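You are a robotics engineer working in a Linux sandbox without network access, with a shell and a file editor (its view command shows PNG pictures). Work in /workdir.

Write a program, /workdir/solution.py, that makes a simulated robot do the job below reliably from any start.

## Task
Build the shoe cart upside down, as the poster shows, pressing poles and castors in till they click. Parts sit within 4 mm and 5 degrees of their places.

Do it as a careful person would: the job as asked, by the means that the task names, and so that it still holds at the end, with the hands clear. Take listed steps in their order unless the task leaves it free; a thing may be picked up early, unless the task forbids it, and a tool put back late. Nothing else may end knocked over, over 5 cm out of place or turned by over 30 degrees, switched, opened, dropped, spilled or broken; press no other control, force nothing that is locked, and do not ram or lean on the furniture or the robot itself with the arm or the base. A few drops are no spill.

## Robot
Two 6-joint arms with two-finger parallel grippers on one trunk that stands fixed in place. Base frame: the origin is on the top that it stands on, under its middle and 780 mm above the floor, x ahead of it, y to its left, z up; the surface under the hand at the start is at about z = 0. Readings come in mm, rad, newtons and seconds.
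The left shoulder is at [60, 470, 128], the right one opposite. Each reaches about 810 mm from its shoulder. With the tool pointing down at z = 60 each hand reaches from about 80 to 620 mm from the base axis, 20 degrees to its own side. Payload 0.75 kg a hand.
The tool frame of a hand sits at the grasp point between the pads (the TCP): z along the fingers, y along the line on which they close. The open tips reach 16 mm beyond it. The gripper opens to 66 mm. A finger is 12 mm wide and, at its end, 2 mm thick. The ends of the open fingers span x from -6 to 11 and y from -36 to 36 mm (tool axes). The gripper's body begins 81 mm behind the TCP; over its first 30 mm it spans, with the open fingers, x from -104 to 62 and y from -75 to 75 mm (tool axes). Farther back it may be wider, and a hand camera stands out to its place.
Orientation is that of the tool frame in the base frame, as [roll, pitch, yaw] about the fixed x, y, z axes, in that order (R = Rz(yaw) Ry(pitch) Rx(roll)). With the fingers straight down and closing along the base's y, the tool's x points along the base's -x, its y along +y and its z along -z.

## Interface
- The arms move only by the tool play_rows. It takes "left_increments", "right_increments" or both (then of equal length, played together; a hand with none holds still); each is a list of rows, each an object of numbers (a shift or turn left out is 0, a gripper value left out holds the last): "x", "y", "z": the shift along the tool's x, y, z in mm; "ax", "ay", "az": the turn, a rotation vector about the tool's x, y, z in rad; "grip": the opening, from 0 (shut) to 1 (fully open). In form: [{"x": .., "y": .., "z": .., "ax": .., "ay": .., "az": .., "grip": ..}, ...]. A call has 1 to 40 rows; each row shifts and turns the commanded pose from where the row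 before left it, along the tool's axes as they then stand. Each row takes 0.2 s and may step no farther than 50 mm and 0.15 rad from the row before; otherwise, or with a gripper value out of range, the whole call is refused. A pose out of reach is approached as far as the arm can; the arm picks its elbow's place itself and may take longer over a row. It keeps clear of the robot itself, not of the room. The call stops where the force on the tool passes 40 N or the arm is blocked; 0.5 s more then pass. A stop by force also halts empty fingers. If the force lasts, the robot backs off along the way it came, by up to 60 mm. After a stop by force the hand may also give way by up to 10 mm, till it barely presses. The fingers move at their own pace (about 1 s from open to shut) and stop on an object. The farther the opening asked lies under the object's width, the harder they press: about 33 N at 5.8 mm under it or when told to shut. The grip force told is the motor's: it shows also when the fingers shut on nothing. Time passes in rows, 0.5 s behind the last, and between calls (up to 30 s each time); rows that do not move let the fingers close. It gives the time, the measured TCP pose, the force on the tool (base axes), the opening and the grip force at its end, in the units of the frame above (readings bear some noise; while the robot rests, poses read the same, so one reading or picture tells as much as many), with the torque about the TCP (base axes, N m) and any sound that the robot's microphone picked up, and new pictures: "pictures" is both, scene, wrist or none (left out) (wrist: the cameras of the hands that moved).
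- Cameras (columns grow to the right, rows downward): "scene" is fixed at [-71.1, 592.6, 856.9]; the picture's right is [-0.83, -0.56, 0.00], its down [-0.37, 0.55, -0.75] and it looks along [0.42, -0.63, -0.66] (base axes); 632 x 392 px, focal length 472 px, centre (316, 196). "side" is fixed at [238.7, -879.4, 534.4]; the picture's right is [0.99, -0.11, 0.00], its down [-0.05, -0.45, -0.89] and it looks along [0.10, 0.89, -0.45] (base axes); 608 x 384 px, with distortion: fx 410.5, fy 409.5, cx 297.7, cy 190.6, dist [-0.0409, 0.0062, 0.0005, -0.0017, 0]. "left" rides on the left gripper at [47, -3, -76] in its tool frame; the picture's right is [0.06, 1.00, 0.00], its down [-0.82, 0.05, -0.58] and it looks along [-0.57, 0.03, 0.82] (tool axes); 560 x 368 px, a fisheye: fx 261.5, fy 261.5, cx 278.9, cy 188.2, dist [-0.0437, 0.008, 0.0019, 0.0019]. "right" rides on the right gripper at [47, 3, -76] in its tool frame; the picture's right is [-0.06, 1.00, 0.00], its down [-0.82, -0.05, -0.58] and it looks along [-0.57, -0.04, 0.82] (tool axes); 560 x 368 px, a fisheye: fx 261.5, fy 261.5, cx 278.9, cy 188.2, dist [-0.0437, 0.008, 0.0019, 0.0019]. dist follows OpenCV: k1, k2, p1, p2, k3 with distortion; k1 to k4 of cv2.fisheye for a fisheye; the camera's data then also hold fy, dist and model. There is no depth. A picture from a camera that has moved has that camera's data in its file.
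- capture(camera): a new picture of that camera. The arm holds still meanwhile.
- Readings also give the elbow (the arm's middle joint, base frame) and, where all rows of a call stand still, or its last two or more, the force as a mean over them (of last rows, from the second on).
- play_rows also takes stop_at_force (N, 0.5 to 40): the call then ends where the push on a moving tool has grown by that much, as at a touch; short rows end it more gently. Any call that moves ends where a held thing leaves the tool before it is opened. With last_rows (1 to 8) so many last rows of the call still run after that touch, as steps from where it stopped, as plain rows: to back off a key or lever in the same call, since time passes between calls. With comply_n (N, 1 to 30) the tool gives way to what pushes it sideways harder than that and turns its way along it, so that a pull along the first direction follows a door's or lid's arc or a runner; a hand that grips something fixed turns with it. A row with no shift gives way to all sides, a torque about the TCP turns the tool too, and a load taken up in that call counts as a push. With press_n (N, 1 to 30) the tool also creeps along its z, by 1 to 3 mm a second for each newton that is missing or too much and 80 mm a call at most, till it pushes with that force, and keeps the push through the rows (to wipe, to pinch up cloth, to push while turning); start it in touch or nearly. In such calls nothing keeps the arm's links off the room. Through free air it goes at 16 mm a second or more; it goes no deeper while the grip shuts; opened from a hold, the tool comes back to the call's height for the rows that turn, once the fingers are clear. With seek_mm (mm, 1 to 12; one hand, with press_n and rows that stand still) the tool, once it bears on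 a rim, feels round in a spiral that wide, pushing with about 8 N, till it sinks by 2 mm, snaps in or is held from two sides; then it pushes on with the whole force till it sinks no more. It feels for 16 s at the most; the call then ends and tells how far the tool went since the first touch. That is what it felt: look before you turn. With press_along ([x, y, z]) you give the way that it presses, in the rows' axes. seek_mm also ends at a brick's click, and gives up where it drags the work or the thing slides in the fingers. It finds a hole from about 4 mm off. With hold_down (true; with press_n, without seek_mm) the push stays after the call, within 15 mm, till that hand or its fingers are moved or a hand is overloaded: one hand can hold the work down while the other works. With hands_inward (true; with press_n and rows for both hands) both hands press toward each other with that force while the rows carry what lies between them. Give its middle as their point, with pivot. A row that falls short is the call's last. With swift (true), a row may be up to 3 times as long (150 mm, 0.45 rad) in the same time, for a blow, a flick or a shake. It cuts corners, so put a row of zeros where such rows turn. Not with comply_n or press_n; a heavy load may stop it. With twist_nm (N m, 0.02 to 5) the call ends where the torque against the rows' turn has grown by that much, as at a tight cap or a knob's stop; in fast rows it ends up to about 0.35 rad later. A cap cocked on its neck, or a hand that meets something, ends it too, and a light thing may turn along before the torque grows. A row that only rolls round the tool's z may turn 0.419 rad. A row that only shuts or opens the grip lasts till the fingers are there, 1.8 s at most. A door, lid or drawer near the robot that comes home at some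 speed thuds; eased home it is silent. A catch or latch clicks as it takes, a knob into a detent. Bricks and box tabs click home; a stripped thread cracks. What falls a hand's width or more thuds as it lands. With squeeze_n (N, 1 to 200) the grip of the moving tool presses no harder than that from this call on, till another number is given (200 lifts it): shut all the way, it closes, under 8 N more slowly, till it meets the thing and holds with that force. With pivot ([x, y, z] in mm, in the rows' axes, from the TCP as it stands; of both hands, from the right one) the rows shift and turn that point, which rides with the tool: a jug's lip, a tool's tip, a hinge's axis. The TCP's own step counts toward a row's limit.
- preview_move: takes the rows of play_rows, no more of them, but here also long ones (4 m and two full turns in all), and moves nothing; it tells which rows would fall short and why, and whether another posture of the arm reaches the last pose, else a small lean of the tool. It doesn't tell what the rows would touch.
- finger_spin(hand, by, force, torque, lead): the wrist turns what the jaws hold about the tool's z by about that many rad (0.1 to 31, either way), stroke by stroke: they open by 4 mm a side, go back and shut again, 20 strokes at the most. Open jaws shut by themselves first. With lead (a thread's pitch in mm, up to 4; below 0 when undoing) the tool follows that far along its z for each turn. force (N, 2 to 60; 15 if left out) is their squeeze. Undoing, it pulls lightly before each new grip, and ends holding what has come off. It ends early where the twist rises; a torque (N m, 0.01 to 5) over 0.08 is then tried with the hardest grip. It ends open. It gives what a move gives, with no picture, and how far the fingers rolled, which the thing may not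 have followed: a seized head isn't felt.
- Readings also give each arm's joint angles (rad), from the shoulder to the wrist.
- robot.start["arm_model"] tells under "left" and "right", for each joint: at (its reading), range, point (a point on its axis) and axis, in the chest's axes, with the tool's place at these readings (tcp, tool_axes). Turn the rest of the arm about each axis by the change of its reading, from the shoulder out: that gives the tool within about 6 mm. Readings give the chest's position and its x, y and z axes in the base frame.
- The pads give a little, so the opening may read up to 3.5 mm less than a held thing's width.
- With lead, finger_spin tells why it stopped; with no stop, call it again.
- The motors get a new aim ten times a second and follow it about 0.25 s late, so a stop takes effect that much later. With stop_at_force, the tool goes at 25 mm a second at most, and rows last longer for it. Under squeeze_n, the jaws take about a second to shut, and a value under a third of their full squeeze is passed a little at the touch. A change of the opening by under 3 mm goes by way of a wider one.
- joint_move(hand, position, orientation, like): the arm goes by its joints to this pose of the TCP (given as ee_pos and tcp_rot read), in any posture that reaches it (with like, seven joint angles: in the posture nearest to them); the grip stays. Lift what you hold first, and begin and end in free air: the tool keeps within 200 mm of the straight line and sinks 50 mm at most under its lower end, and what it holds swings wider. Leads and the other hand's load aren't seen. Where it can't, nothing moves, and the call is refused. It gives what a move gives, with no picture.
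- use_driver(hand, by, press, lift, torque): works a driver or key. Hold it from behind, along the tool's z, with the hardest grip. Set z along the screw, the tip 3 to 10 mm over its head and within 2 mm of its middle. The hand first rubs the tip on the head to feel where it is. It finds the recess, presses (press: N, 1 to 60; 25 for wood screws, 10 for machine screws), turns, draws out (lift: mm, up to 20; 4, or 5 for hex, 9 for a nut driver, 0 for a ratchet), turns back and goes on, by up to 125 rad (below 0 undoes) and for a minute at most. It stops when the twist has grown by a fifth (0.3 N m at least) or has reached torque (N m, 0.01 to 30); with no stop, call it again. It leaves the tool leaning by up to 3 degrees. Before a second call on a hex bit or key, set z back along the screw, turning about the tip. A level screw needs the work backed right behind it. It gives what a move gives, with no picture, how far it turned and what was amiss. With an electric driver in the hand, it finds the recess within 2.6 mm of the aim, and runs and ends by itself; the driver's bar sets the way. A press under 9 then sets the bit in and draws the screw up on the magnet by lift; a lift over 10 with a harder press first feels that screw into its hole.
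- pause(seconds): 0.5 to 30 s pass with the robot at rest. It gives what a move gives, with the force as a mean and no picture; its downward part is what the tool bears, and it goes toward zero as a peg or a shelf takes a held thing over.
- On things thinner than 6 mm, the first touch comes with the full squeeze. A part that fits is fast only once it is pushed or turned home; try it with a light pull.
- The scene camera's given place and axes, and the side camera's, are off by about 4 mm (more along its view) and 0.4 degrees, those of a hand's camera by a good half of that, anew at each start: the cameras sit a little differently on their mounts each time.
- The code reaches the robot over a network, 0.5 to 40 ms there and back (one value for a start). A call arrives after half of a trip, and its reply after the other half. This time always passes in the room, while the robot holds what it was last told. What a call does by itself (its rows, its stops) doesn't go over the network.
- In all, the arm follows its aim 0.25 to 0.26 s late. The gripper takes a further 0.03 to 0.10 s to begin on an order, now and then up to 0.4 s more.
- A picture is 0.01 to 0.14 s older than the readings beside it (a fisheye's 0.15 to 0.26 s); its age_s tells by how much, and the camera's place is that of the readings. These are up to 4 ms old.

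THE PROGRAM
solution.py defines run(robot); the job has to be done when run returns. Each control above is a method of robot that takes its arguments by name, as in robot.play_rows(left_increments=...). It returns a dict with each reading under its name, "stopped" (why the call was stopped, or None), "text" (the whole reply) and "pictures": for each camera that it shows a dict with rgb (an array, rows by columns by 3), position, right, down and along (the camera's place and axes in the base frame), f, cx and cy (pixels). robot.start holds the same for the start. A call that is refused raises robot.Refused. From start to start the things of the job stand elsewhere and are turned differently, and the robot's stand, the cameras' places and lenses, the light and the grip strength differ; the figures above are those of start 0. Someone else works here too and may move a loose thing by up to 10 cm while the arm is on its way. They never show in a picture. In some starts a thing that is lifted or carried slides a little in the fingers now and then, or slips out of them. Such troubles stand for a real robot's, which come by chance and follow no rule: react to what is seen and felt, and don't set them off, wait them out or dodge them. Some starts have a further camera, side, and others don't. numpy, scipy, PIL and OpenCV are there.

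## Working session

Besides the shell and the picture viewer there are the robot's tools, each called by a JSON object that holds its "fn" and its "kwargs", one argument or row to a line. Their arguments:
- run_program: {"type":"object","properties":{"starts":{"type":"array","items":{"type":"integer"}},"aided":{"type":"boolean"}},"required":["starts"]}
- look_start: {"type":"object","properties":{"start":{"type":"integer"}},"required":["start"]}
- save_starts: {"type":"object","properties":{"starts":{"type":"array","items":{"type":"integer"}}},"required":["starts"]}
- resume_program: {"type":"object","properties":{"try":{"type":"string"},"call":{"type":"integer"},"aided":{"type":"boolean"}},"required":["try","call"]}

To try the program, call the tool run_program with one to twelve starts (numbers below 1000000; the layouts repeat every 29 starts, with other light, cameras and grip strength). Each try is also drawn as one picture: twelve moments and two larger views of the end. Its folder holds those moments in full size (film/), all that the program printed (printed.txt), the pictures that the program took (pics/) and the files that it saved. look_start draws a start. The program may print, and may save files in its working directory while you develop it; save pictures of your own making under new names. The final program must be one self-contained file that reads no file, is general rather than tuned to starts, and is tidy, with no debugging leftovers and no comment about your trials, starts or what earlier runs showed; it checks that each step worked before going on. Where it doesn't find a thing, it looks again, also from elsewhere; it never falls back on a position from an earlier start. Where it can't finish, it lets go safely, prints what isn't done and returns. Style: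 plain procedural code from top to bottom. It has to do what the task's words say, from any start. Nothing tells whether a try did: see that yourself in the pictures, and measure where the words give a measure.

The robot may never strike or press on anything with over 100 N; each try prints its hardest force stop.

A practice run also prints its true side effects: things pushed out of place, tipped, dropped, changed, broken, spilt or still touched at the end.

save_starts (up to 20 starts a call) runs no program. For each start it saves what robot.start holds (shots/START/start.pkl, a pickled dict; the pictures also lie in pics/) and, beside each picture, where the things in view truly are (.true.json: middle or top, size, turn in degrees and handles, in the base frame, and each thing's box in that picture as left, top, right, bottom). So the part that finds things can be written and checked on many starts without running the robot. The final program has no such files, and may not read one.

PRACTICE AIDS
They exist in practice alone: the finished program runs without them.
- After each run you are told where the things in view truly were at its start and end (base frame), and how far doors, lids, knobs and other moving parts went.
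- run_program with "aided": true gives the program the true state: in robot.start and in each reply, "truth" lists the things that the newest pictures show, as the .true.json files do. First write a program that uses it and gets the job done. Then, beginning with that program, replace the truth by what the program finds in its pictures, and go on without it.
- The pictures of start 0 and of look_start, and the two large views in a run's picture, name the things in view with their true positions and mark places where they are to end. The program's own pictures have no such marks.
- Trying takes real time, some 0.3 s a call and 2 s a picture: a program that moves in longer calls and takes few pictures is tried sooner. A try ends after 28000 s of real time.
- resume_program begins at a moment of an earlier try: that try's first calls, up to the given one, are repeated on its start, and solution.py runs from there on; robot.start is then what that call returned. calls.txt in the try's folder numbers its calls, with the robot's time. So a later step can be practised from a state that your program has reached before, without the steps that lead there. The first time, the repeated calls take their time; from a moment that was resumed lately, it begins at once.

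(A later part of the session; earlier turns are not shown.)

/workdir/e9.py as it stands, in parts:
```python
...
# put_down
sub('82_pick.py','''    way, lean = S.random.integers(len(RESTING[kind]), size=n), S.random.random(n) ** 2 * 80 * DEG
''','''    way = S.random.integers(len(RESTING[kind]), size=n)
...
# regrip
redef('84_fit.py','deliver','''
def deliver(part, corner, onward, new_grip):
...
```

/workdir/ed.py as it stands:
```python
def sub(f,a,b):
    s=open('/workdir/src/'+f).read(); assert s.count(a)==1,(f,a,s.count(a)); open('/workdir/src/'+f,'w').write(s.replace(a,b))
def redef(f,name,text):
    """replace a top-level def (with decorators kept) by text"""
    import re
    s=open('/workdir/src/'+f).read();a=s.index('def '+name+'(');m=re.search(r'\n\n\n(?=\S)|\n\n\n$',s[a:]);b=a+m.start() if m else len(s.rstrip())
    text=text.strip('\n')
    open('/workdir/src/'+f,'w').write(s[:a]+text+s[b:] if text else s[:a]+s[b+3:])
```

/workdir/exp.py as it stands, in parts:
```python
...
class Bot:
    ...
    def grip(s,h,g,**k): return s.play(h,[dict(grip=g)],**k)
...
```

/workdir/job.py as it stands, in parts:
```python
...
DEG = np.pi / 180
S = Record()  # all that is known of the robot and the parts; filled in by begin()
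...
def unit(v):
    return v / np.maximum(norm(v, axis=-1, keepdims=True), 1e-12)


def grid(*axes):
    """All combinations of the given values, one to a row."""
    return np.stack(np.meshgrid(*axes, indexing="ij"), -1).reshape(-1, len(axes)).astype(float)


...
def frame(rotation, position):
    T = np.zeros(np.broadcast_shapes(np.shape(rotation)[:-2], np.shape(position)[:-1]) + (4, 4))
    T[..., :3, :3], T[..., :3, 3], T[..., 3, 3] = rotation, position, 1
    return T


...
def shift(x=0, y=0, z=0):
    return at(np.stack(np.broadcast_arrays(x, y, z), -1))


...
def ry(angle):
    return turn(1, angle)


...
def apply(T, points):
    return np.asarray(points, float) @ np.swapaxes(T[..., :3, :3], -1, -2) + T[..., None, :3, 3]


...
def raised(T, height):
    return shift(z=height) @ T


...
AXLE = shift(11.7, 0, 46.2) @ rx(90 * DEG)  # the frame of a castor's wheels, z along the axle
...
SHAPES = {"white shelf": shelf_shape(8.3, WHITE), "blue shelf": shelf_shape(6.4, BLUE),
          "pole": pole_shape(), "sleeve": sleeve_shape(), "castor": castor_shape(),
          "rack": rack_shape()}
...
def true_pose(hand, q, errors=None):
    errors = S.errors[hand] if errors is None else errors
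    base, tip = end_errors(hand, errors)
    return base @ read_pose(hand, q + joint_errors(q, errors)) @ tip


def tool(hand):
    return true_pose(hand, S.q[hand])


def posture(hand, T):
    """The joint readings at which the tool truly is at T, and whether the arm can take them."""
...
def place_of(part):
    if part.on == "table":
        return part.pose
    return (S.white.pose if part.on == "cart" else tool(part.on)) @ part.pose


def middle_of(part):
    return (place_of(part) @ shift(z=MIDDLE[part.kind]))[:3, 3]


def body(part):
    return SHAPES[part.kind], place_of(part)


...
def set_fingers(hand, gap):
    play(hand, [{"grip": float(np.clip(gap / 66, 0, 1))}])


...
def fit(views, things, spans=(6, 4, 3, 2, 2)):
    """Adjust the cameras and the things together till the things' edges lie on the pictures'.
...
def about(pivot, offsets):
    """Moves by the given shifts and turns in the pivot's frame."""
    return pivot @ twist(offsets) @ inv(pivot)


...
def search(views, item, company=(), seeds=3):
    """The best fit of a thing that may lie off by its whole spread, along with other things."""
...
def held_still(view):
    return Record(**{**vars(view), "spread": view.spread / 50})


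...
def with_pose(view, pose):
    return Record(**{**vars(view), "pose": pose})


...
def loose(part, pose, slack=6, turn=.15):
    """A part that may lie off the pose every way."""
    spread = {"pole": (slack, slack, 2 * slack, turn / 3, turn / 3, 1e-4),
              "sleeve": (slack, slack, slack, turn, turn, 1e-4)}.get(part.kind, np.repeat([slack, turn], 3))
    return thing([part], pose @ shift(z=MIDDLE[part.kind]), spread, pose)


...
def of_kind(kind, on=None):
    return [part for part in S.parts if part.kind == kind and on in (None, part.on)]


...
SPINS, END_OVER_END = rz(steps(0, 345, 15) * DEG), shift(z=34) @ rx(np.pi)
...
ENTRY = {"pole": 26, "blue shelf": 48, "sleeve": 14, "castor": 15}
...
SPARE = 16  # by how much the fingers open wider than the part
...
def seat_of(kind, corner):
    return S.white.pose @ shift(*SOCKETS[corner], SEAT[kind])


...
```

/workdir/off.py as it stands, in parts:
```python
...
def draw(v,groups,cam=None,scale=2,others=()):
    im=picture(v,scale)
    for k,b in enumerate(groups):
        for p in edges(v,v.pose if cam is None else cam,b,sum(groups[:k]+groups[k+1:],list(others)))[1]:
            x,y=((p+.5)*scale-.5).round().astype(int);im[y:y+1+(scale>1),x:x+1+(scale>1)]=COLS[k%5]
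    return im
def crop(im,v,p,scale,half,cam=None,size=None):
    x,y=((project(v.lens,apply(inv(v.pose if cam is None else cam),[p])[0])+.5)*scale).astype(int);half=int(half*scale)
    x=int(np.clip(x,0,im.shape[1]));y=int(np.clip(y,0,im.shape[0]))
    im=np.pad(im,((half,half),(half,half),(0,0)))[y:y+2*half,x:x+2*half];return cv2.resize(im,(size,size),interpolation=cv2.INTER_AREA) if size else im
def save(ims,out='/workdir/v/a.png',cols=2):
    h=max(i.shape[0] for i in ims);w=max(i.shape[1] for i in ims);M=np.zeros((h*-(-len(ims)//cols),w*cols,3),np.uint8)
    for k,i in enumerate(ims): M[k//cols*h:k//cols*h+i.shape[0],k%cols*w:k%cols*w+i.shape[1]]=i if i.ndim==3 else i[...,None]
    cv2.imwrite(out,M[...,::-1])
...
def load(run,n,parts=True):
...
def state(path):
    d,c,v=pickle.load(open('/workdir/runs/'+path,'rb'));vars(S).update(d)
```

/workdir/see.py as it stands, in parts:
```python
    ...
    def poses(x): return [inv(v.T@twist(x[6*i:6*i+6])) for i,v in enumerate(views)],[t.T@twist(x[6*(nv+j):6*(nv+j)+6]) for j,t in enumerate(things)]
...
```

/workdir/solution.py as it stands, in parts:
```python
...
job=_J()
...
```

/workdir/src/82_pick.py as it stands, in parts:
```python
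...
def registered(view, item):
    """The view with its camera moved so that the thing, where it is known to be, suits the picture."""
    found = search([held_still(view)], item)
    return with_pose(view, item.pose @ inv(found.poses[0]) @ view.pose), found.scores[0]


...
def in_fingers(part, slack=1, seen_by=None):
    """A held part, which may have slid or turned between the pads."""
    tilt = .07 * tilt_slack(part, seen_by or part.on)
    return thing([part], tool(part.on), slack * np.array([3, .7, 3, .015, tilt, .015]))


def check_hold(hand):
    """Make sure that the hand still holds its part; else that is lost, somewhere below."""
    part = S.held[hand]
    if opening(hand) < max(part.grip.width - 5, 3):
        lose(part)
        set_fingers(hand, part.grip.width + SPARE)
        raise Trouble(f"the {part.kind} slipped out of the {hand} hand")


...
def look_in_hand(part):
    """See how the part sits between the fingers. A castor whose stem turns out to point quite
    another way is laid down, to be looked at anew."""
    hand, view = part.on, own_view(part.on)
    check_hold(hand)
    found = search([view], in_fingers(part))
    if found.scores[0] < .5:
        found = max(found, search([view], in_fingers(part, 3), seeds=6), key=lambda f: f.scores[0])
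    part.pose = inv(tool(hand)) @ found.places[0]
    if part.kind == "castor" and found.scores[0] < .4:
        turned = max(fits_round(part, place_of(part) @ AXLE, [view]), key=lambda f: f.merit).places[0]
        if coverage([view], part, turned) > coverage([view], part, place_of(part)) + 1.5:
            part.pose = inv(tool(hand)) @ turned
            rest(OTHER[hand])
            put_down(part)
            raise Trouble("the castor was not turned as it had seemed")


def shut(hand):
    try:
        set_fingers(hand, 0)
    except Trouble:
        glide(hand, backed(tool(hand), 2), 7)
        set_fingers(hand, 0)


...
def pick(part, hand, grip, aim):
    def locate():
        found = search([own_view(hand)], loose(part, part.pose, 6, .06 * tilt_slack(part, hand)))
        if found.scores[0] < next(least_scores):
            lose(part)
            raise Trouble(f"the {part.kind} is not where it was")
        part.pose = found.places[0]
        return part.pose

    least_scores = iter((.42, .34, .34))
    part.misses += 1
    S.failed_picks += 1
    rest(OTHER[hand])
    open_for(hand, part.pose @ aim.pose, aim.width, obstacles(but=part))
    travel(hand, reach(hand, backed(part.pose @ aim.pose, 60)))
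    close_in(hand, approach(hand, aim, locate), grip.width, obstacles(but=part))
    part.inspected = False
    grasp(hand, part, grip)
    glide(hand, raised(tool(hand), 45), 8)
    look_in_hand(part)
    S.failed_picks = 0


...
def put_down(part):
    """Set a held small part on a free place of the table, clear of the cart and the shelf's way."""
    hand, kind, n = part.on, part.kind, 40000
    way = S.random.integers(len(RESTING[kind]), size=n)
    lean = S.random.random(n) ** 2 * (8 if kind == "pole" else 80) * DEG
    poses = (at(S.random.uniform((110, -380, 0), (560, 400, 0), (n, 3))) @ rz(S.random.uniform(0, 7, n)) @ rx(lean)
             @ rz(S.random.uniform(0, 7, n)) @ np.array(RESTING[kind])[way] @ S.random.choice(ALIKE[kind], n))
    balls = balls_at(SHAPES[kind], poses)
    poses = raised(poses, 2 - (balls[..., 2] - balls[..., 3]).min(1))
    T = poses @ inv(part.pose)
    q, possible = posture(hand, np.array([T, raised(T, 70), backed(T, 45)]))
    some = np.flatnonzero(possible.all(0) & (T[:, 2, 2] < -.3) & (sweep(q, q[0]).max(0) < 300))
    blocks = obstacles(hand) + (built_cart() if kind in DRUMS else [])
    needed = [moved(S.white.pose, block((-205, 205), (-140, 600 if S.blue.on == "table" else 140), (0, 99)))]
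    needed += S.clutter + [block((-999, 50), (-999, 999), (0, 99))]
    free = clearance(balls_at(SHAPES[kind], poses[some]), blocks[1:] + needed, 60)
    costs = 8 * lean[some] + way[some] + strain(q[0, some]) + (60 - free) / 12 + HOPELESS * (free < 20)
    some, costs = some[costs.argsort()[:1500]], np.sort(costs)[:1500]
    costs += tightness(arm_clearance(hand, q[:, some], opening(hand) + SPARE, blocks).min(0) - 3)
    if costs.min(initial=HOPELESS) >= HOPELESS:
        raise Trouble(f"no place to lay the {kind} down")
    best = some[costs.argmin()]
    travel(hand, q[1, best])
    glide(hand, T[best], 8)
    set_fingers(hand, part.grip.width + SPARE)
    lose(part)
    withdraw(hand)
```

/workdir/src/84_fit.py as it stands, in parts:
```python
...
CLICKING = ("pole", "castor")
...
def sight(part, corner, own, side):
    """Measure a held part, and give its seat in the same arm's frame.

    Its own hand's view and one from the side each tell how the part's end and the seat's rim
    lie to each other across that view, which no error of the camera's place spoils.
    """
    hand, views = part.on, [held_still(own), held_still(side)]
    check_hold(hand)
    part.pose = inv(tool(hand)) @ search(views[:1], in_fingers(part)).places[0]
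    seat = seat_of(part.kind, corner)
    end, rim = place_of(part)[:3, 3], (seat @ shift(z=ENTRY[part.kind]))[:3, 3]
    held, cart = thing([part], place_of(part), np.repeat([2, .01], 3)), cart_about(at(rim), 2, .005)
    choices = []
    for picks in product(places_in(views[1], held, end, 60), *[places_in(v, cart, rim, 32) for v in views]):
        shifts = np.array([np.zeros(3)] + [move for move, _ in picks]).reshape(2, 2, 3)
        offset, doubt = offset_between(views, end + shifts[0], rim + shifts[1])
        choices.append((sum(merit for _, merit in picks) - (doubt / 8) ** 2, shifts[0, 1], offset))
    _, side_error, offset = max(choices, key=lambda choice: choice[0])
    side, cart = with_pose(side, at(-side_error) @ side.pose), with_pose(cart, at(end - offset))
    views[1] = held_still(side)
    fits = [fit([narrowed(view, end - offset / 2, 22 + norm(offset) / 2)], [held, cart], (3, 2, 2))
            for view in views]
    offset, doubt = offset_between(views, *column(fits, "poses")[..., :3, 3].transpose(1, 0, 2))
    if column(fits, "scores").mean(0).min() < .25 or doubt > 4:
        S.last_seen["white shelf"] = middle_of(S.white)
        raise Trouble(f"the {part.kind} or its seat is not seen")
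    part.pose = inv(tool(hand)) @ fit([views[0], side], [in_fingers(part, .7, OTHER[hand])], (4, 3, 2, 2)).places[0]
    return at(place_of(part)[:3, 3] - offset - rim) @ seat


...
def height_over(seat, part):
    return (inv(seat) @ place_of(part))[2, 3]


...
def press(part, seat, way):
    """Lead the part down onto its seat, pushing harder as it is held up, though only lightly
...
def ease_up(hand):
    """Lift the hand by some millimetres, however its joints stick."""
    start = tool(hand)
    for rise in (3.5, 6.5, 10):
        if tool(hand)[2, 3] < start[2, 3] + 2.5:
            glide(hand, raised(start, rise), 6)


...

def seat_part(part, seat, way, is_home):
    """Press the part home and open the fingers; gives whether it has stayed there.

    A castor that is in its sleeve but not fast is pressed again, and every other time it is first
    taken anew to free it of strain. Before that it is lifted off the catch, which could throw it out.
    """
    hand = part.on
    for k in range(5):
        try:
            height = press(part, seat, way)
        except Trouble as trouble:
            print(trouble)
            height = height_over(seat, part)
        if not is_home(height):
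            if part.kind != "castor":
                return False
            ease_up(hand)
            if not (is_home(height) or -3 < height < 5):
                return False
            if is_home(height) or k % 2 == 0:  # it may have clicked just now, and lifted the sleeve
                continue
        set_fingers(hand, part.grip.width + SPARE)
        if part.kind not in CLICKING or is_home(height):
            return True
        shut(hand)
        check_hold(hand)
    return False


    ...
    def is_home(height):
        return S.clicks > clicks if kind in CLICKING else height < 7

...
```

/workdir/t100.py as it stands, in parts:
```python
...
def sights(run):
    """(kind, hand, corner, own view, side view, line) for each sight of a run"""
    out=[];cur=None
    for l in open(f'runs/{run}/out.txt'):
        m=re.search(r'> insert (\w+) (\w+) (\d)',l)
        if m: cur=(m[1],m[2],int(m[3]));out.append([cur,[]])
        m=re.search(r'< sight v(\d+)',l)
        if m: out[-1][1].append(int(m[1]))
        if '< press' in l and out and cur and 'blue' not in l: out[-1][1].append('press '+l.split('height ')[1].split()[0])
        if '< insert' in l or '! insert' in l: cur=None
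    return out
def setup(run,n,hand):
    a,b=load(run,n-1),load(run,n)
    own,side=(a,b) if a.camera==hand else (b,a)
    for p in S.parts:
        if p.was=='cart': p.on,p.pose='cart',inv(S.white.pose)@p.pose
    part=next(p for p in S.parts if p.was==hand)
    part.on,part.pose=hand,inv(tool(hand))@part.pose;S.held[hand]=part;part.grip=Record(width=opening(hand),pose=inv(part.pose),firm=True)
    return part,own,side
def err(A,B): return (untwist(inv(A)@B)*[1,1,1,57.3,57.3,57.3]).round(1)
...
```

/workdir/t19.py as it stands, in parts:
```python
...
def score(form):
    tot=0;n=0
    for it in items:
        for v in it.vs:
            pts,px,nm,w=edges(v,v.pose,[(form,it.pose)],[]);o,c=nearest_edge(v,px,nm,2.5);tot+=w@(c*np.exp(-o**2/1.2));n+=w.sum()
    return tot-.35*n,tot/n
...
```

View /workdir/v/a.png

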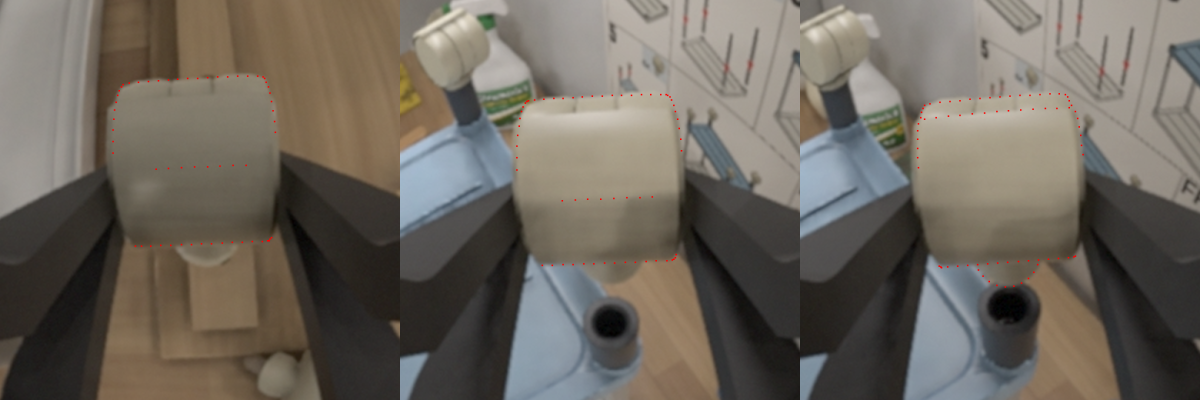

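```bash
cd /workdir; cp -r src src_bak7; python - <<'E'
from ed import *
sub('82_pick.py','''def check_hold(hand):''','''def between_pads(pose):
    """The nearest pose in the tool's frame at which a pole lies about flat between the pads."""
    foot, tip = np.clip(apply(pose, [(0, 0, 0), (0, 0, 308)]), (-999, -5, -999), (999, 5, 999))
    return frame(Rotation.from_rotvec(np.cross(pose[:3, 2], unit(tip - foot))).as_matrix() @ pose[:3, :3], foot)


def find_in_fingers(part, views):
    """Note how the views show a held part; gives the score. As edges behind the part can pass for
    its own, it counts as having moved far only where that suits clearly better."""
    def merit(found):
        return found.scores[0] - min(.007 * norm((found.places[0] - place_of(part))[:3, 3]), .1)

    near, far = (in_fingers(part, slack, views[-1].camera) for slack in (1, 3))
    found = max(fit(views, [near]), search(views, near), key=merit)
    if found.scores[0] < .5:
        found = max(found, search(views, far, seeds=6), key=merit)
    pose = inv(tool(part.on)) @ found.places[0]
    part.pose = between_pads(pose) if part.kind == "pole" else pose
    return found.scores[0]


def check_hold(hand):''')
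sub('82_pick.py','''    found = search([view], in_fingers(part))
    if found.scores[0] < .5:
        found = max(found, search([view], in_fingers(part, 3), seeds=6), key=lambda f: f.scores[0])
    part.pose = inv(tool(hand)) @ found.places[0]
    if part.kind == "castor" and found.scores[0] < .4:
''','''    if find_in_fingers(part, [view]) < .4 and part.kind == "castor":
''')
sub('84_fit.py','''    part.pose = inv(tool(hand)) @ search(views[:1], in_fingers(part)).places[0]
''','''    known = part.pose
    if find_in_fingers(part, views[:1]) < .5:  # its own hand does not see it well enough
        part.pose = known
        find_in_fingers(part, [views[0], registered(side, loose(part, place_of(part), 7, .005))[0]])
''')
redef('84_fit.py','seat_part','''def seat_part(part, seat, way, is_home):
    """Press the part home and open the fingers; gives whether it has stayed there.

    A castor that is in its sleeve but not fast is lifted off the catch and pressed once more.
    """
    hand = part.on
    for k in range(5):
        try:
            height = press(part, seat, way)
        except Trouble as trouble:
            print(trouble)
            height = height_over(seat, part)
        if is_home(height):
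            set_fingers(hand, part.grip.width + SPARE)
            if part.kind not in CLICKING or is_home(height):
                return True
            shut(hand)
            check_hold(hand)
        elif part.kind == "castor":
            ease_up(hand)  # it may click just now, and lift the sleeve
            if not (is_home(height) or (k % 2 == 0 and -3 < height < 5)):
                break
        else:
            break
    return False
''')
E
cat > t104.py <<'E'
from t100 import *
from multiprocessing import Pool
def one(run):
    out=[];old={}
    for l in open(f'runs/{run}/out.txt'):
        m=re.search(r'< sight v(\d+) off \[(.*?)\] tilt \[(.*?)\] local \[(.*?)\]',l)
        if m: old[int(m[1])]=[np.array(m[k].split(),float) for k in (2,3,4)]
    for (kind,hand,corner),ns in sights(run):
        P=None;lines=[];odd=False
        for n in ns:
            if isinstance(n,str): lines.append('   '+n);continue
            part,own,side=setup(run,n,hand);S.last_seen={}
            if P is not None: part.pose=P
            P0=part.pose.copy();t=time.time()
            try: r=sight(part,corner,own,side)
            except Trouble as e: lines.append('   %d NOT SEEN'%n);odd=True;P=part.pose;continue
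            P=part.pose;R=inv(r)@place_of(part);off=R[:3,3]-[0,0,ENTRY[kind]]
            odd|=norm((off-old[n][0])[:2])>2.5
            lines.append('   %d off %s tilt %s local %s | old off %s local %s'%(n,off.round(),(R[:2,2]*57.3).round(),err(seat_of(kind,corner),r)[:3].round(),old[n][0].round(),old[n][2].round()))
        if odd: out+=['%s %s %s %d'%(run,kind,hand,corner)]+lines[:12]
    return re.sub(r'\. *|(?<=\[) +',' ','\n'.join(out))
with Pool(2) as p:
    for o in p.imap(one,sys.argv[1:]):
        if o: print(o)
E
time timeout 300 python t104.py 036_start52 036_start71 035_start38 035_start43 035_start44 033_start50 036_start48 036_start45 036_start57 036_start53
```

```text
036_start52 pole right 3
   59 off [ 4 -4 19 ] tilt [-1 1 ] local [-2 3 9 ] | old off [ 4 -4 19 ] local [-2 3 9 ]
   61 off [3 5 8 ] tilt [ 0 -0 ] local [-3 -0 7 ] | old off [ 2 4 10 ] local [-3 0 5 ]
   63 off [2 0 7 ] tilt [-0 -0 ] local [-3 -0 5 ] | old off [ -9 -6 -10 ] local [-9 2 26 ]
   65 off [12 5 12 ] tilt [-5 -1 ] local [-4 -1 6 ] | old off [-23 -1 40 ] local [ 3 -1 -19 ]
   press 16 44
   67 off [38 5 20 ] tilt [-11 -2 ] local [-4 2 1 ] | old off [-14 -5 42 ] local [ 7 2 -23 ]
   69 off [53 16 9 ] tilt [-20 -3 ] local [ 8 -8 -12 ] | old off [ 50 8 -18 ] local [-8 -6 13 ]
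036_start52 pole right 3
   75 off [ 6 1 18 ] tilt [-1 -0 ] local [-2 -1 15 ] | old off [ 6 1 18 ] local [-2 -2 15 ]
   77 off [-0 2 4 ] tilt [-0 -0 ] local [-1 -2 17 ] | old off [-6 -2 2 ] local [-1 -2 20 ]
   79 off [7 5 7 ] tilt [-2 -1 ] local [-2 -4 16 ] | old off [-0 -1 4 ] local [-2 -3 19 ]
   press 22 89
   81 off [13 11 21 ] tilt [-4 -2 ] local [-2 -2 13 ] | old off [-2 -0 15 ] local [-2 -0 17 ]
   83 off [15 13 11 ] tilt [-5 -3 ] local [-2 -3 13 ] | old off [-0 1 4 ] local [-2 -3 21 ]
   press 21 01
   85 off [13 13 26 ] tilt [-3 -4 ] local [-2 -1 11 ] | old off [-6 -1 20 ] local [-2 0 16 ]
   87 off [20 17 13 ] tilt [-6 -4 ] local [-2 -4 14 ] | old off [-6 -1 2 ] local [-1 -3 25 ]
   89 off [27 19 15 ] tilt [-7 -5 ] local [-2 -4 14 ] | old off [ 0 -1 4 ] local [-3 -2 24 ]
   press 6 72
   91 off [27 21 25 ] tilt [-8 -6 ] local [-1 -2 11 ] | old off [-7 -3 13 ] local [-0 0 22 ]
036_start52 pole right 3
   100 off [ 4 -5 31 ] tilt [-0 1 ] local [-2 5 -5 ] | old off [ 4 -5 31 ] local [-1 5 -5 ]
   102 off [3 2 9 ] tilt [1 1 ] local [-5 3 -6 ] | old off [3 2 9 ] local [-4 2 -6 ]
   press 6 6
   104 off [-6 -3 15 ] tilt [4 2 ] local [-1 6 -7 ] | old off [-5 -2 15 ] local [-1 5 -4 ]
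   106 off [-4 -4 -6 ] tilt [5 3 ] local [-4 5 8 ] | old off [ 4 1 -1 ] local [-4 5 5 ]
   108 off [-7 -3 8 ] tilt [4 3 ] local [-3 5 -3 ] | old off [-1 1 10 ] local [-4 4 -4 ]
   press 24 31
   110 off [-5 -4 16 ] tilt [4 2 ] local [-1 4 -8 ] | old off [-2 -2 17 ] local [-2 4 -7 ]
   112 off [-3 -5 -4 ] tilt [5 3 ] local [-4 5 6 ] | old off [7 1 7 ] local [-4 4 -5 ]
   114 off [-6 -5 -3 ] tilt [5 3 ] local [-4 5 6 ] | old off [2 1 8 ] local [-5 4 -5 ]
   press 6 39
   116 off [-5 -2 17 ] tilt [5 2 ] local [-2 7 -7 ] | old off [-5 -2 17 ] local [-2 6 -8 ]
036_start52 pole right 3
   130 off [-7 0 56 ] tilt [ 0 -2 ] local [ 6 9 -27 ] | old off [-12 6 55 ] local [ 11 -3 -26 ]
036_start52 pole right 3
   136 off [-10 4 44 ] tilt [ 0 -2 ] local [ 10 6 -16 ] | old off [-11 1 44 ] local [ 10 0 -16 ]
036_start52 pole right 3
   146 NOT SEEN
   148 off [ -2 -5 -16 ] tilt [4 3 ] local [ 2 0 -11 ] | old off [ 1 -3 -4 ] local [ 2 1 -20 ]
   press 27 35
   150 off [-13 -6 -11 ] tilt [8 4 ] local [ 3 3 -8 ] | old off [2 4 6 ] local [ 6 2 -19 ]
036_start71 castor right 1
   162 off [ -5 -10 47 ] tilt [-0 -0 ] local [ 6 8 -11 ] | old off [ -5 -10 47 ] local [ 6 7 -11 ]
   164 off [ 2 -2 10 ] tilt [1 1 ] local [ 3 8 -12 ] | old off [ 2 -2 10 ] local [ 3 8 -13 ]
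   press 14 87
   166 off [-1 -4 14 ] tilt [-1 1 ] local [ 6 6 -11 ] | old off [-1 -4 13 ] local [ 6 6 -11 ]
   168 off [ 2 -4 9 ] tilt [-0 -0 ] local [ 5 9 -12 ] | old off [ 2 -4 9 ] local [ 5 9 -12 ]
   press 19 05
   170 off [ 1 -1 13 ] tilt [-2 0 ] local [ 7 5 -12 ] | old off [ 1 -1 13 ] local [ 7 5 -11 ]
   172 off [ 3 -4 9 ] tilt [-0 -1 ] local [ 5 8 -13 ] | old off [ 3 -6 7 ] local [ 5 10 -11 ]
   174 off [2 2 9 ] tilt [-1 -0 ] local [ 5 7 -12 ] | old off [2 2 9 ] local [ 5 7 -12 ]
   press 20 49
   176 off [-2 -2 13 ] tilt [-0 0 ] local [ 6 7 -11 ] | old off [-4 -5 11 ] local [ 1 1 -2 ]
   178 off [ 2 1 11 ] tilt [-1 -1 ] local [ 5 9 -12 ] | old off [-2 -5 9 ] local [-2 3 -3 ]
035_start38 pole right 3
   67 off [ 4 -1 25 ] tilt [0 1 ] local [-5 1 3 ] | old off [-6 -5 21 ] local [-4 2 9 ]
   69 off [14 4 14 ] tilt [-3 -1 ] local [-9 2 3 ] | old off [-11 -6 0 ] local [-10 4 20 ]
   71 off [25 11 12 ] tilt [-8 -2 ] local [-8 1 4 ] | old off [20 9 9 ] local [-10 1 8 ]
   73 off [ 5 -0 11 ] tilt [-2 -0 ] local [-8 2 1 ] | old off [-11 -7 -0 ] local [-9 4 15 ]
   press 15 83
   75 off [15 6 29 ] tilt [-7 -0 ] local [-5 3 -3 ] | old off [14 6 29 ] local [-5 3 -3 ]
   77 off [3 2 7 ] tilt [ 0 -0 ] local [-8 2 0 ] | old off [3 2 7 ] local [-7 2 -1 ]
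   press 1 49
035_start43 pole right 0
   43 off [-0 5 25 ] tilt [-0 0 ] local [-1 -4 2 ] | old off [-0 4 25 ] local [-1 -4 2 ]
   45 off [ 6 -3 -6 ] tilt [-0 -0 ] local [-6 -1 15 ] | old off [ 4 -6 5 ] local [-5 1 3 ]
   47 off [0 1 8 ] tilt [-0 -1 ] local [-6 2 5 ] | old off [0 1 8 ] local [-5 2 4 ]
   press 1 98
035_start43 pole right 3
   72 off [-1 -2 22 ] tilt [-0 1 ] local [1 2 4 ] | old off [-10 -5 18 ] local [4 3 5 ]
   74 off [15 4 14 ] tilt [-2 -0 ] local [-4 0 3 ] | old off [15 4 13 ] local [-3 0 -0 ]
   76 off [-0 -1 11 ] tilt [ 0 -0 ] local [-3 1 2 ] | old off [-12 -5 4 ] local [-2 2 8 ]
   78 off [14 4 16 ] tilt [-4 -1 ] local [-3 -0 2 ] | old off [-12 -5 -0 ] local [-5 2 18 ]
   press 9 84
   80 off [25 6 26 ] tilt [-9 -2 ] local [-0 3 -2 ] | old off [-12 -7 4 ] local [-5 7 20 ]
   82 off [42 16 26 ] tilt [-13 -3 ] local [-4 -0 5 ] | old off [17 10 11 ] local [-8 -1 17 ]
   84 off [24 5 25 ] tilt [-9 -2 ] local [-2 1 -0 ] | old off [-13 -8 8 ] local [-6 5 18 ]
   86 off [40 14 23 ] tilt [-13 -3 ] local [-5 -0 4 ] | old off [19 7 16 ] local [-8 2 11 ]
   press 2 15
   88 off [21 7 33 ] tilt [-9 -2 ] local [ 0 4 -3 ] | old off [-16 -7 16 ] local [-5 7 20 ]
   90 off [41 16 24 ] tilt [-13 -3 ] local [-2 1 -0 ] | old off [18 7 11 ] local [-10 3 17 ]
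035_start44 pole right 3
   66 off [ 3 -1 21 ] tilt [0 0 ] local [-4 2 6 ] | old off [-8 -6 19 ] local [-2 4 4 ]
   68 off [15 6 11 ] tilt [-3 -1 ] local [-6 1 6 ] | old off [-0 -0 7 ] local [-3 4 6 ]
   press 22 67
   70 off [14 2 20 ] tilt [-3 -1 ] local [-6 4 4 ] | old off [-5 -2 16 ] local [2 6 4 ]
   72 off [19 8 10 ] tilt [-4 -1 ] local [-3 1 6 ] | old off [19 8 8 ] local [-2 1 4 ]
   74 off [-3 -1 8 ] tilt [2 0 ] local [-6 1 6 ] | old off [-11 -5 6 ] local [-3 3 5 ]
   76 off [11 3 11 ] tilt [-2 -1 ] local [-5 2 5 ] | old off [-13 -4 5 ] local [-4 3 7 ]
   press 10 28
   78 off [23 11 21 ] tilt [-8 -2 ] local [-5 4 5 ] | old off [23 12 23 ] local [-3 4 -0 ]
   80 off [0 3 3 ] tilt [ 0 -0 ] local [-3 1 8 ] | old off [0 3 3 ] local [-2 1 4 ]
   press 0 13
033_start50 pole right 1
   70 off [-2 3 35 ] tilt [-0 -0 ] local [ 2 -1 -4 ] | old off [-2 3 35 ] local [ 2 -1 -4 ]
   72 off [ 0 -3 5 ] tilt [ 0 -0 ] local [ 2 0 -1 ] | old off [ 2 -7 2 ] local [0 1 2 ]
   74 off [-2 5 10 ] tilt [ 0 -1 ] local [ 0 1 -0 ] | old off [ 1 -3 6 ] local [-1 0 4 ]
   press -3 75
   76 off [-2 5 43 ] tilt [ 0 -3 ] local [ -1 10 -28 ] | old off [ 2 -7 4 ] local [-1 -2 10 ]
   78 off [-4 13 45 ] tilt [ 1 -8 ] local [ -1 9 -20 ] | old off [ 1 -6 4 ] local [-2 -4 14 ]
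   80 off [-7 19 50 ] tilt [ 1 -11 ] local [ -0 10 -19 ] | old off [-5 34 29 ] local [-2 -2 -3 ]
   82 off [-5 -9 30 ] tilt [0 2 ] local [ 1 3 -21 ] | old off [ -4 -12 29 ] local [ 0 4 -26 ]
   press 0 84
real	1m31.754s
user	2m50.786s
sys	0m0.870s
```

```bash
cd /workdir; cat > t105.py <<'E'
from t100 import *
ims=[]
for n in (157,162,178):
    part,own,side=setup('036_start71',n,'right');P0=part.pose.copy();own=held_still(own)
    s1=find_in_fingers(part,[own]);part.pose=P0
    reg,sc=registered(side,loose(part,place_of(part),7,.005))
    print(n,round(s1,2),round(sc,2),(reg.pose-side.pose)[:3,3],fit([own,reg],[in_fingers(part,1,'left')]).scores)
    s2=find_in_fingers(part,[own,reg]);print('  ',round(s2,2),err(P0,part.pose))
    ims+=[crop(draw(v,[[body(part)]]),v,middle_of(part),2,110,size=300) for v in (own,reg)]
    res=[]
    for a in range(-30,31,10):
        part.pose=P0@shift(11.7,0,46)@ry(a*DEG)@shift(-11.7,0,-46)
        reg,sc=registered(side,loose(part,place_of(part),7,.005));f=search([own,reg],in_fingers(part,1,'left'));print('    ',a,round(sc,2),f.scores,err(P0,inv(tool('right'))@f.places[0]));res.append((f,reg))
    f,reg=max(res,key=lambda r:r[0].scores[0])
    ims+=[crop(draw(v,[[(SHAPES['castor'],f.places[0])]],cam=c),v,middle_of(part),2,110,size=300) for v,c in zip((own,reg),f.cameras)]
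save(ims,cols=4)
E
python t105.py
```

```text
157 0.46 0.4 [-4.83 -3.91  1.54] [0.43]
   0.44 [ 0.7 -0.7 -0.8 -1.6  0.2  0.1]
     -30 0.38 [0.39] [ 23.7  -0.3  -0.8  -0.3 -27.6   0.1]
     -20 0.42 [0.51] [ 12.3  -0.1  -2.3  -0.1 -13.7   0.4]
     -10 0.46 [0.5] [ 11.6   0.6  -2.7   0.5 -12.6   0.7]
     0 0.41 [0.44] [ 0.7 -0.2 -0.6 -0.2 -0.1 -0.1]
     10 0.39 [0.43] [-1.9 -0.7 -0.2 -0.7  2.7  0.5]
     20 0.43 [0.4] [-25.2  -1.8  11.2  -1.4  29.8  -0. ]
     30 0.44 [0.39] [-25.7  -1.2  12.9  -1.1  34.    0. ]
162 0.46 0.45 [  0.68   8.3  -10.29] [0.46]
   0.47 [-0.2  0.2  0.1  0.2  0.4  0.7]
     -30 0.43 [0.4] [ 21.7   0.1  -0.3   0.1 -26.6   0.1]
     -20 0.48 [0.47] [ 11.    0.9  -1.8   0.8 -13.5   0.1]
     -10 0.52 [0.46] [  9.    0.4  -1.6   0.4 -12.1   0.1]
     0 0.46 [0.47] [-0.1  0.1  0.1  0.2  0.2  0.4]
     10 0.45 [0.47] [-0.6  0.6 -0.5  0.9  1.8  0.7]
     20 0.46 [0.38] [-15.8  -0.8   4.6   0.5  18.4  -0.3]
     30 0.46 [0.39] [-21.9   0.1  12.3   0.1  30.9  -0.1]
178 0.38 0.44 [-6.1   1.27 -0.39] [0.43]
   0.46 [-0.4 -1.3  0.3 -1.1  0.4  1.2]
     -30 0.44 [0.43] [ 23.2  -0.8   0.1  -0.9 -27.5   1.2]
     -20 0.44 [0.5] [ 13.1  -0.6  -1.5  -0.6 -15.3   0.6]
     -10 0.44 [0.51] [ 13.1  -0.9  -1.4  -0.7 -15.4   0. ]
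     0 0.43 [0.45] [-1.3 -1.9  0.6 -1.7  1.   0.3]
     10 0.42 [0.45] [-5.8 -0.7  1.  -0.5  6.3  0.9]
     20 0.4 [0.41] [-13.6  -0.    3.6  -0.   15.4   0.2]
     30 0.39 [0.37] [-22.1   0.2  11.9  -0.2  31.6   0.1]
```

View /workdir/v/a.png

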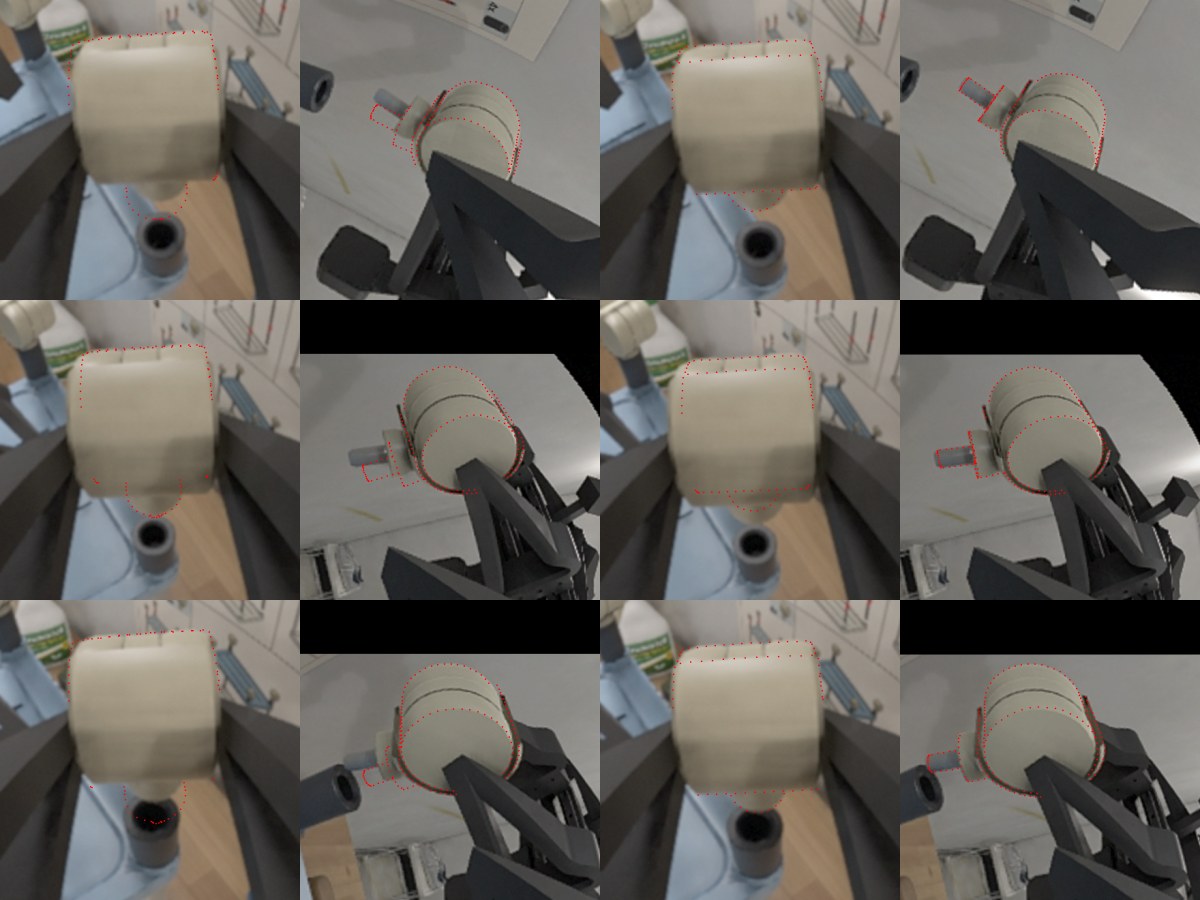

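```bash
cd /workdir; grep -n "AXLE =" src/*; python - <<'E'
from ed import *
redef('82_pick.py','find_in_fingers','''def find_in_fingers(part, views):
    """Note how the views show a held part; gives the score. It counts as having moved far only
    where that suits clearly better, as a shelf's corner can pass for a pole's end."""
    def merit(found):
        moved_by = norm((found.places[0] - place_of(part))[:3, 3])
        return found.scores[0] - min(moved_by, 14) * (.007 if part.kind == "pole" else .001)

    near, far = (in_fingers(part, slack, views[-1].camera) for slack in (1, 3))
    found = max(fit(views, [near]), search(views, near), key=merit)
    if found.scores[0] < .5:
        found = max(found, search(views, far, seeds=6), key=merit)
    if found.scores[0] < .5 and part.kind == "castor":
        swings = about(place_of(part) @ AXLE, grid(*[[0]] * 5, (-.25, .25)))
        found = max(found, *(search(views, with_pose(near, T @ near.pose)) for T in swings), key=merit)
    pose = inv(tool(part.on)) @ found.places[0]
    part.pose = between_pads(pose) if part.kind == "pole" else pose
    return found.scores[0]
''')
sub('82_pick.py','''    part.inspected = False
    grasp''','''    part.inspected, part.origin = False, part.pose
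    grasp''')
sub('82_pick.py','''    """Set a held small part on a free place of the table, clear of the cart and the shelf's way."""''','''    """Set a held small part on a free place of the table, clear of the cart and the shelf's way.
    A pole may also go back to where it was taken from."""''')
sub('82_pick.py','''    T = poses @ inv(part.pose)
    q, possible = posture(hand, np.array([T, raised(T, 70)''','''    returns = len(SPINS) * (kind == "pole")
    poses[:returns], lean[:returns] = raised(part.origin, 2) @ SPINS[:returns], 0
    T = poses @ inv(part.pose)
    q, possible = posture(hand, np.array([T, raised(T, 70)''')
sub('82_pick.py','''    costs = 8 * lean[some]''','''    free[some < returns] = 60
    costs = 8 * lean[some]''')
E
cat > t106.py <<'E'
from t100 import *
# put_down of a pole, as it is held at various moments of start 52
for n in (59,75,100):
    state('036_start52/state_206.pkl');origin=of_kind('pole','table')[0].pose;fur,cl=S.furniture,S.clutter
    part,own,side=setup('036_start52',n,'right');part.origin=origin;part.pose=between_pads(part.pose);S.last_seen={}
    job.travel=lambda h,q:print('travel',true_pose(h,q)[:3,3]);job.glide=lambda h,T,p:print('glide',T[:3,3],T[:3,2]);job.set_fingers=lambda *a:0
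    try: put_down(part)
    except Trouble as e: print(n,e)
E
python t106.py & timeout 300 python t104.py 036_start71 033_start37 | cut -c1-110; wait
```

```text
src/20_shapes.py:127:AXLE = shift(11.7, 0, 46.2) @ rx(90 * DEG)  # the frame of a castor's wheels, z along the axle
travel [ 371.93 -336.88  105.8 ]
glide [ 371.89 -336.84   35.82] [-0.36 -0.02 -0.93]
glide [175.39 -97.16 216.38] [ 0.94 -0.01 -0.34]
travel [ 366.48 -335.35  102.9 ]
glide [ 366.45 -335.32   32.92] [-0.73 -0.19 -0.66]
glide [ 193.11 -114.01  232.7 ] [ 0.68  0.04 -0.73]
100 no place to lay the pole down
036_start71 castor right 1
   162 off [ -5 -10 47 ] tilt [-0 -0 ] local [ 6 8 -11 ] | old off [ -5 -10 47 ] local [ 6 7 -11 ]
   164 off [ 2 -2 10 ] tilt [1 2 ] local [ 3 8 -12 ] | old off [ 2 -2 10 ] local [ 3 8 -13 ]
   press 14 87
   166 off [-1 -4 14 ] tilt [-1 1 ] local [ 6 6 -11 ] | old off [-1 -4 13 ] local [ 6 6 -11 ]
   168 off [ 2 -4 9 ] tilt [-0 0 ] local [ 5 9 -12 ] | old off [ 2 -4 9 ] local [ 5 9 -12 ]
   press 19 05
   170 off [ 1 -1 13 ] tilt [-2 0 ] local [ 7 5 -12 ] | old off [ 1 -1 13 ] local [ 7 5 -11 ]
   172 off [ 3 -4 9 ] tilt [-0 -1 ] local [ 5 8 -13 ] | old off [ 3 -6 7 ] local [ 5 10 -11 ]
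   174 off [2 2 9 ] tilt [-0 -0 ] local [ 5 7 -12 ] | old off [2 2 9 ] local [ 5 7 -12 ]
   press 20 49
   176 off [-3 -2 13 ] tilt [-0 0 ] local [ 6 7 -11 ] | old off [-4 -5 11 ] local [ 1 1 -2 ]
   178 off [ 2 1 11 ] tilt [-1 -1 ] local [ 5 9 -12 ] | old off [-2 -5 9 ] local [-2 3 -3 ]
033_start37 pole right 0
   46 off [-2 8 28 ] tilt [-0 -1 ] local [ 2 -4 2 ] | old off [-2 8 28 ] local [ 2 -4 -1 ]
   48 off [ 7 -3 -3 ] tilt [0 0 ] local [-7 -2 12 ] | old off [ 5 -5 4 ] local [-4 0 1 ]
   50 off [-1 -1 10 ] tilt [0 0 ] local [-4 -0 2 ] | old off [-1 -0 7 ] local [-4 -0 1 ]
   press 0 1
```

```bash
cd /workdir; cat > t107.py <<'E'
# look_in_hand: new against logged
from t100 import *
from multiprocessing import Pool
def one(run):
    out=[]
    for l in open(f'runs/{run}/out.txt'):
        m=re.search(r'< look_in_hand v(\d+) ([\d.]+) ',l)
        if not m: continue
        n=int(m[1]);v=held_still(load(run,n));hand=v.camera
        part=next(p for p in S.parts if p.was==hand);part.on,part.pose=hand,inv(tool(hand))@part.pose;S.held[hand]=part
        if float(m[2])>.52 and part.kind!='pole': continue
        d=pickle.load(open(f'runs/{run}/views/%03d.pkl'%(n+1),'rb'));T=[T for k,on,T in d['parts'] if on==hand]
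        sc=find_in_fingers(part,[v]);P=part.pose
        if not T: continue
        S.q=d['q'];old=inv(tool(hand))@T[0];j=min(norm((P-o)[:3,3]) for o in (old,old@END_OVER_END))
        if j>2.5 or (part.kind=='pole' and abs(apply(old,[(0,0,0),(0,0,308)])[:,1]).max()>4.5): out.append(f'{run} {n} {part.kind} old {m[2]} new {sc:.2f} diff {j:.1f} y {apply(old,[(0,0,0),(0,0,308)])[:,1].round(1)}')
    return '\n'.join(out)
with Pool(2) as p:
    for o in p.imap(one,[r[5:] for r in sorted(glob.glob('runs/03[4-6]*'))]):
        if o: print(o)
E
time python t107.py; sed -n 150,172p runs/036_start49/out.txt | cut -c1-160
```

```text
034_start31 130 castor old 0.35 new 0.54 diff 14.7 y [ 0.2 -3.2]
034_start31 133 castor old 0.44 new 0.64 diff 14.4 y [ 1.8 -7.3]
034_start35 147 castor old 0.47 new 0.43 diff 11.2 y [ 2.6 -7.7]
034_start42 152 sleeve old 0.51 new 0.53 diff 2.9 y [-0.9  5.1]
034_start42 181 castor old 0.48 new 0.47 diff 2.6 y [  1.3 -11.1]
035_start38 168 castor old 0.49 new 0.49 diff 7.1 y [  27.1 -209.2]
035_start38 172 castor old 0.32 new 0.35 diff 8.2 y [-0.3  1.3]
035_start38 177 castor old 0.36 new 0.36 diff 3.2 y [-4.5 18.3]
035_start38 183 castor old 0.36 new 0.31 diff 13.5 y [-0.1 -0.6]
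035_start44 144 castor old 0.27 new 0.31 diff 15.9 y [-11.7  -2.2]
035_start44 147 castor old 0.27 new 0.26 diff 13.3 y [-13.6   2.9]
036_start47 41 pole old 0.47 new 0.48 diff 3.7 y [-0.1  0.1]
036_start47 72 pole old 0.76 new 0.76 diff 3.8 y [ 0.2 -0.1]
036_start48 129 castor old 0.5 new 0.52 diff 4.2 y [  22. -192.]
036_start52 42 pole old 0.77 new 0.77 diff 3.1 y [-0.5 -1.8]
036_start52 95 pole old 0.48 new 0.46 diff 19.8 y [ 24.2 -15. ]
036_start52 96 pole old 0.47 new 0.42 diff 22.2 y [ 16.1 -13.5]
036_start52 98 pole old 0.53 new 0.59 diff 8.8 y [-1.8  9.1]
036_start52 128 pole old 0.53 new 0.53 diff 11.5 y [11.4 -3.1]
036_start52 134 pole old 0.58 new 0.58 diff 8.0 y [13.  -5.7]
036_start52 140 pole old 0.5 new 0.51 diff 5.8 y [10.3 -2.8]
036_start52 141 pole old 0.43 new 0.51 diff 9.9 y [-9.4 14.5]
036_start52 144 pole old 0.42 new 0.26 diff 9.4 y [-5.6 13. ]
036_start53 46 pole old 0.66 new 0.66 diff 5.1 y [-0.5  0.9]
036_start53 157 castor old 0.49 new 0.52 diff 2.6 y [-0.  -4.5]
036_start53 158 castor old 0.47 new 0.50 diff 2.8 y [-0.  -3.2]
036_start55 38 pole old 0.49 new 0.48 diff 3.3 y [0.1 0.7]
036_start57 62 pole old 0.75 new 0.75 diff 3.0 y [ 1.1 -1.7]
036_start71 160 castor old 0.44 new 0.48 diff 6.1 y [ 0.4 -1.9]
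036_start71 189 castor old 0.37 new 0.41 diff 19.7 y [ 0.2 -3.4]
036_start71 190 castor old 0.35 new 0.50 diff 3.0 y [ 0.5 -5.1]
[266 929s] CHECKPOINT state_266.pkl
[266 929s] < fit_next None
[266 929s] > fit_blue_shelf
[266 929s]  > move_by_rim 78.0
[266 929s]   > take_shelf 29
[272 955s]    locate v70 0.6 0.55 [ 1.7 -3.9 62.8 -0.3  0.1  0.8]
[275 961s]    locate v71 0.58 0.58 [ 0.3  0.5 35.7  0.2  0.1  0. ]
[276 964s]    arrived [ 0.8 -1.3 -8.   0.2 -0.2  0.2]
[277 967s]     shut left 0.0
[279 974s]    ! grasp the left hand did not get hold of the blue shelf
[279 974s]   ! take_shelf the left hand did not get hold of the blue shelf
[279 974s]  ! move_by_rim the left hand did not get hold of the blue shelf
[279 974s] ! fit_blue_shelf the left hand did not get hold of the blue shelf
trying again: the left hand did not get hold of the blue shelf
[280 975s] > fit_blue_shelf
[280 975s]  > move_by_rim 78.0
[280 975s]   > take_shelf 29
[285 981s]    locate v72 0.61 0.6 [-4.5  5.5 63.5 -0.1 -0.3 -0.5]
[288 987s]    locate v73 0.58 0.58 [ 1.7 -3.9 36.8  0.3  0.5  0.4]
[291 993s]    locate v74 0.56 0.56 [ 0.2 -0.9 31.1 -0.1 -0.2 -0. ]
[292 995s]    arrived [ 1.  -0.5 -3.4  0.2  0.2  0. ]
[293 998s]     shut left 19.1
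[293 998s]    < grasp left 19.1
real	0m17.587s
user	0m31.286s
sys	0m0.458s
```

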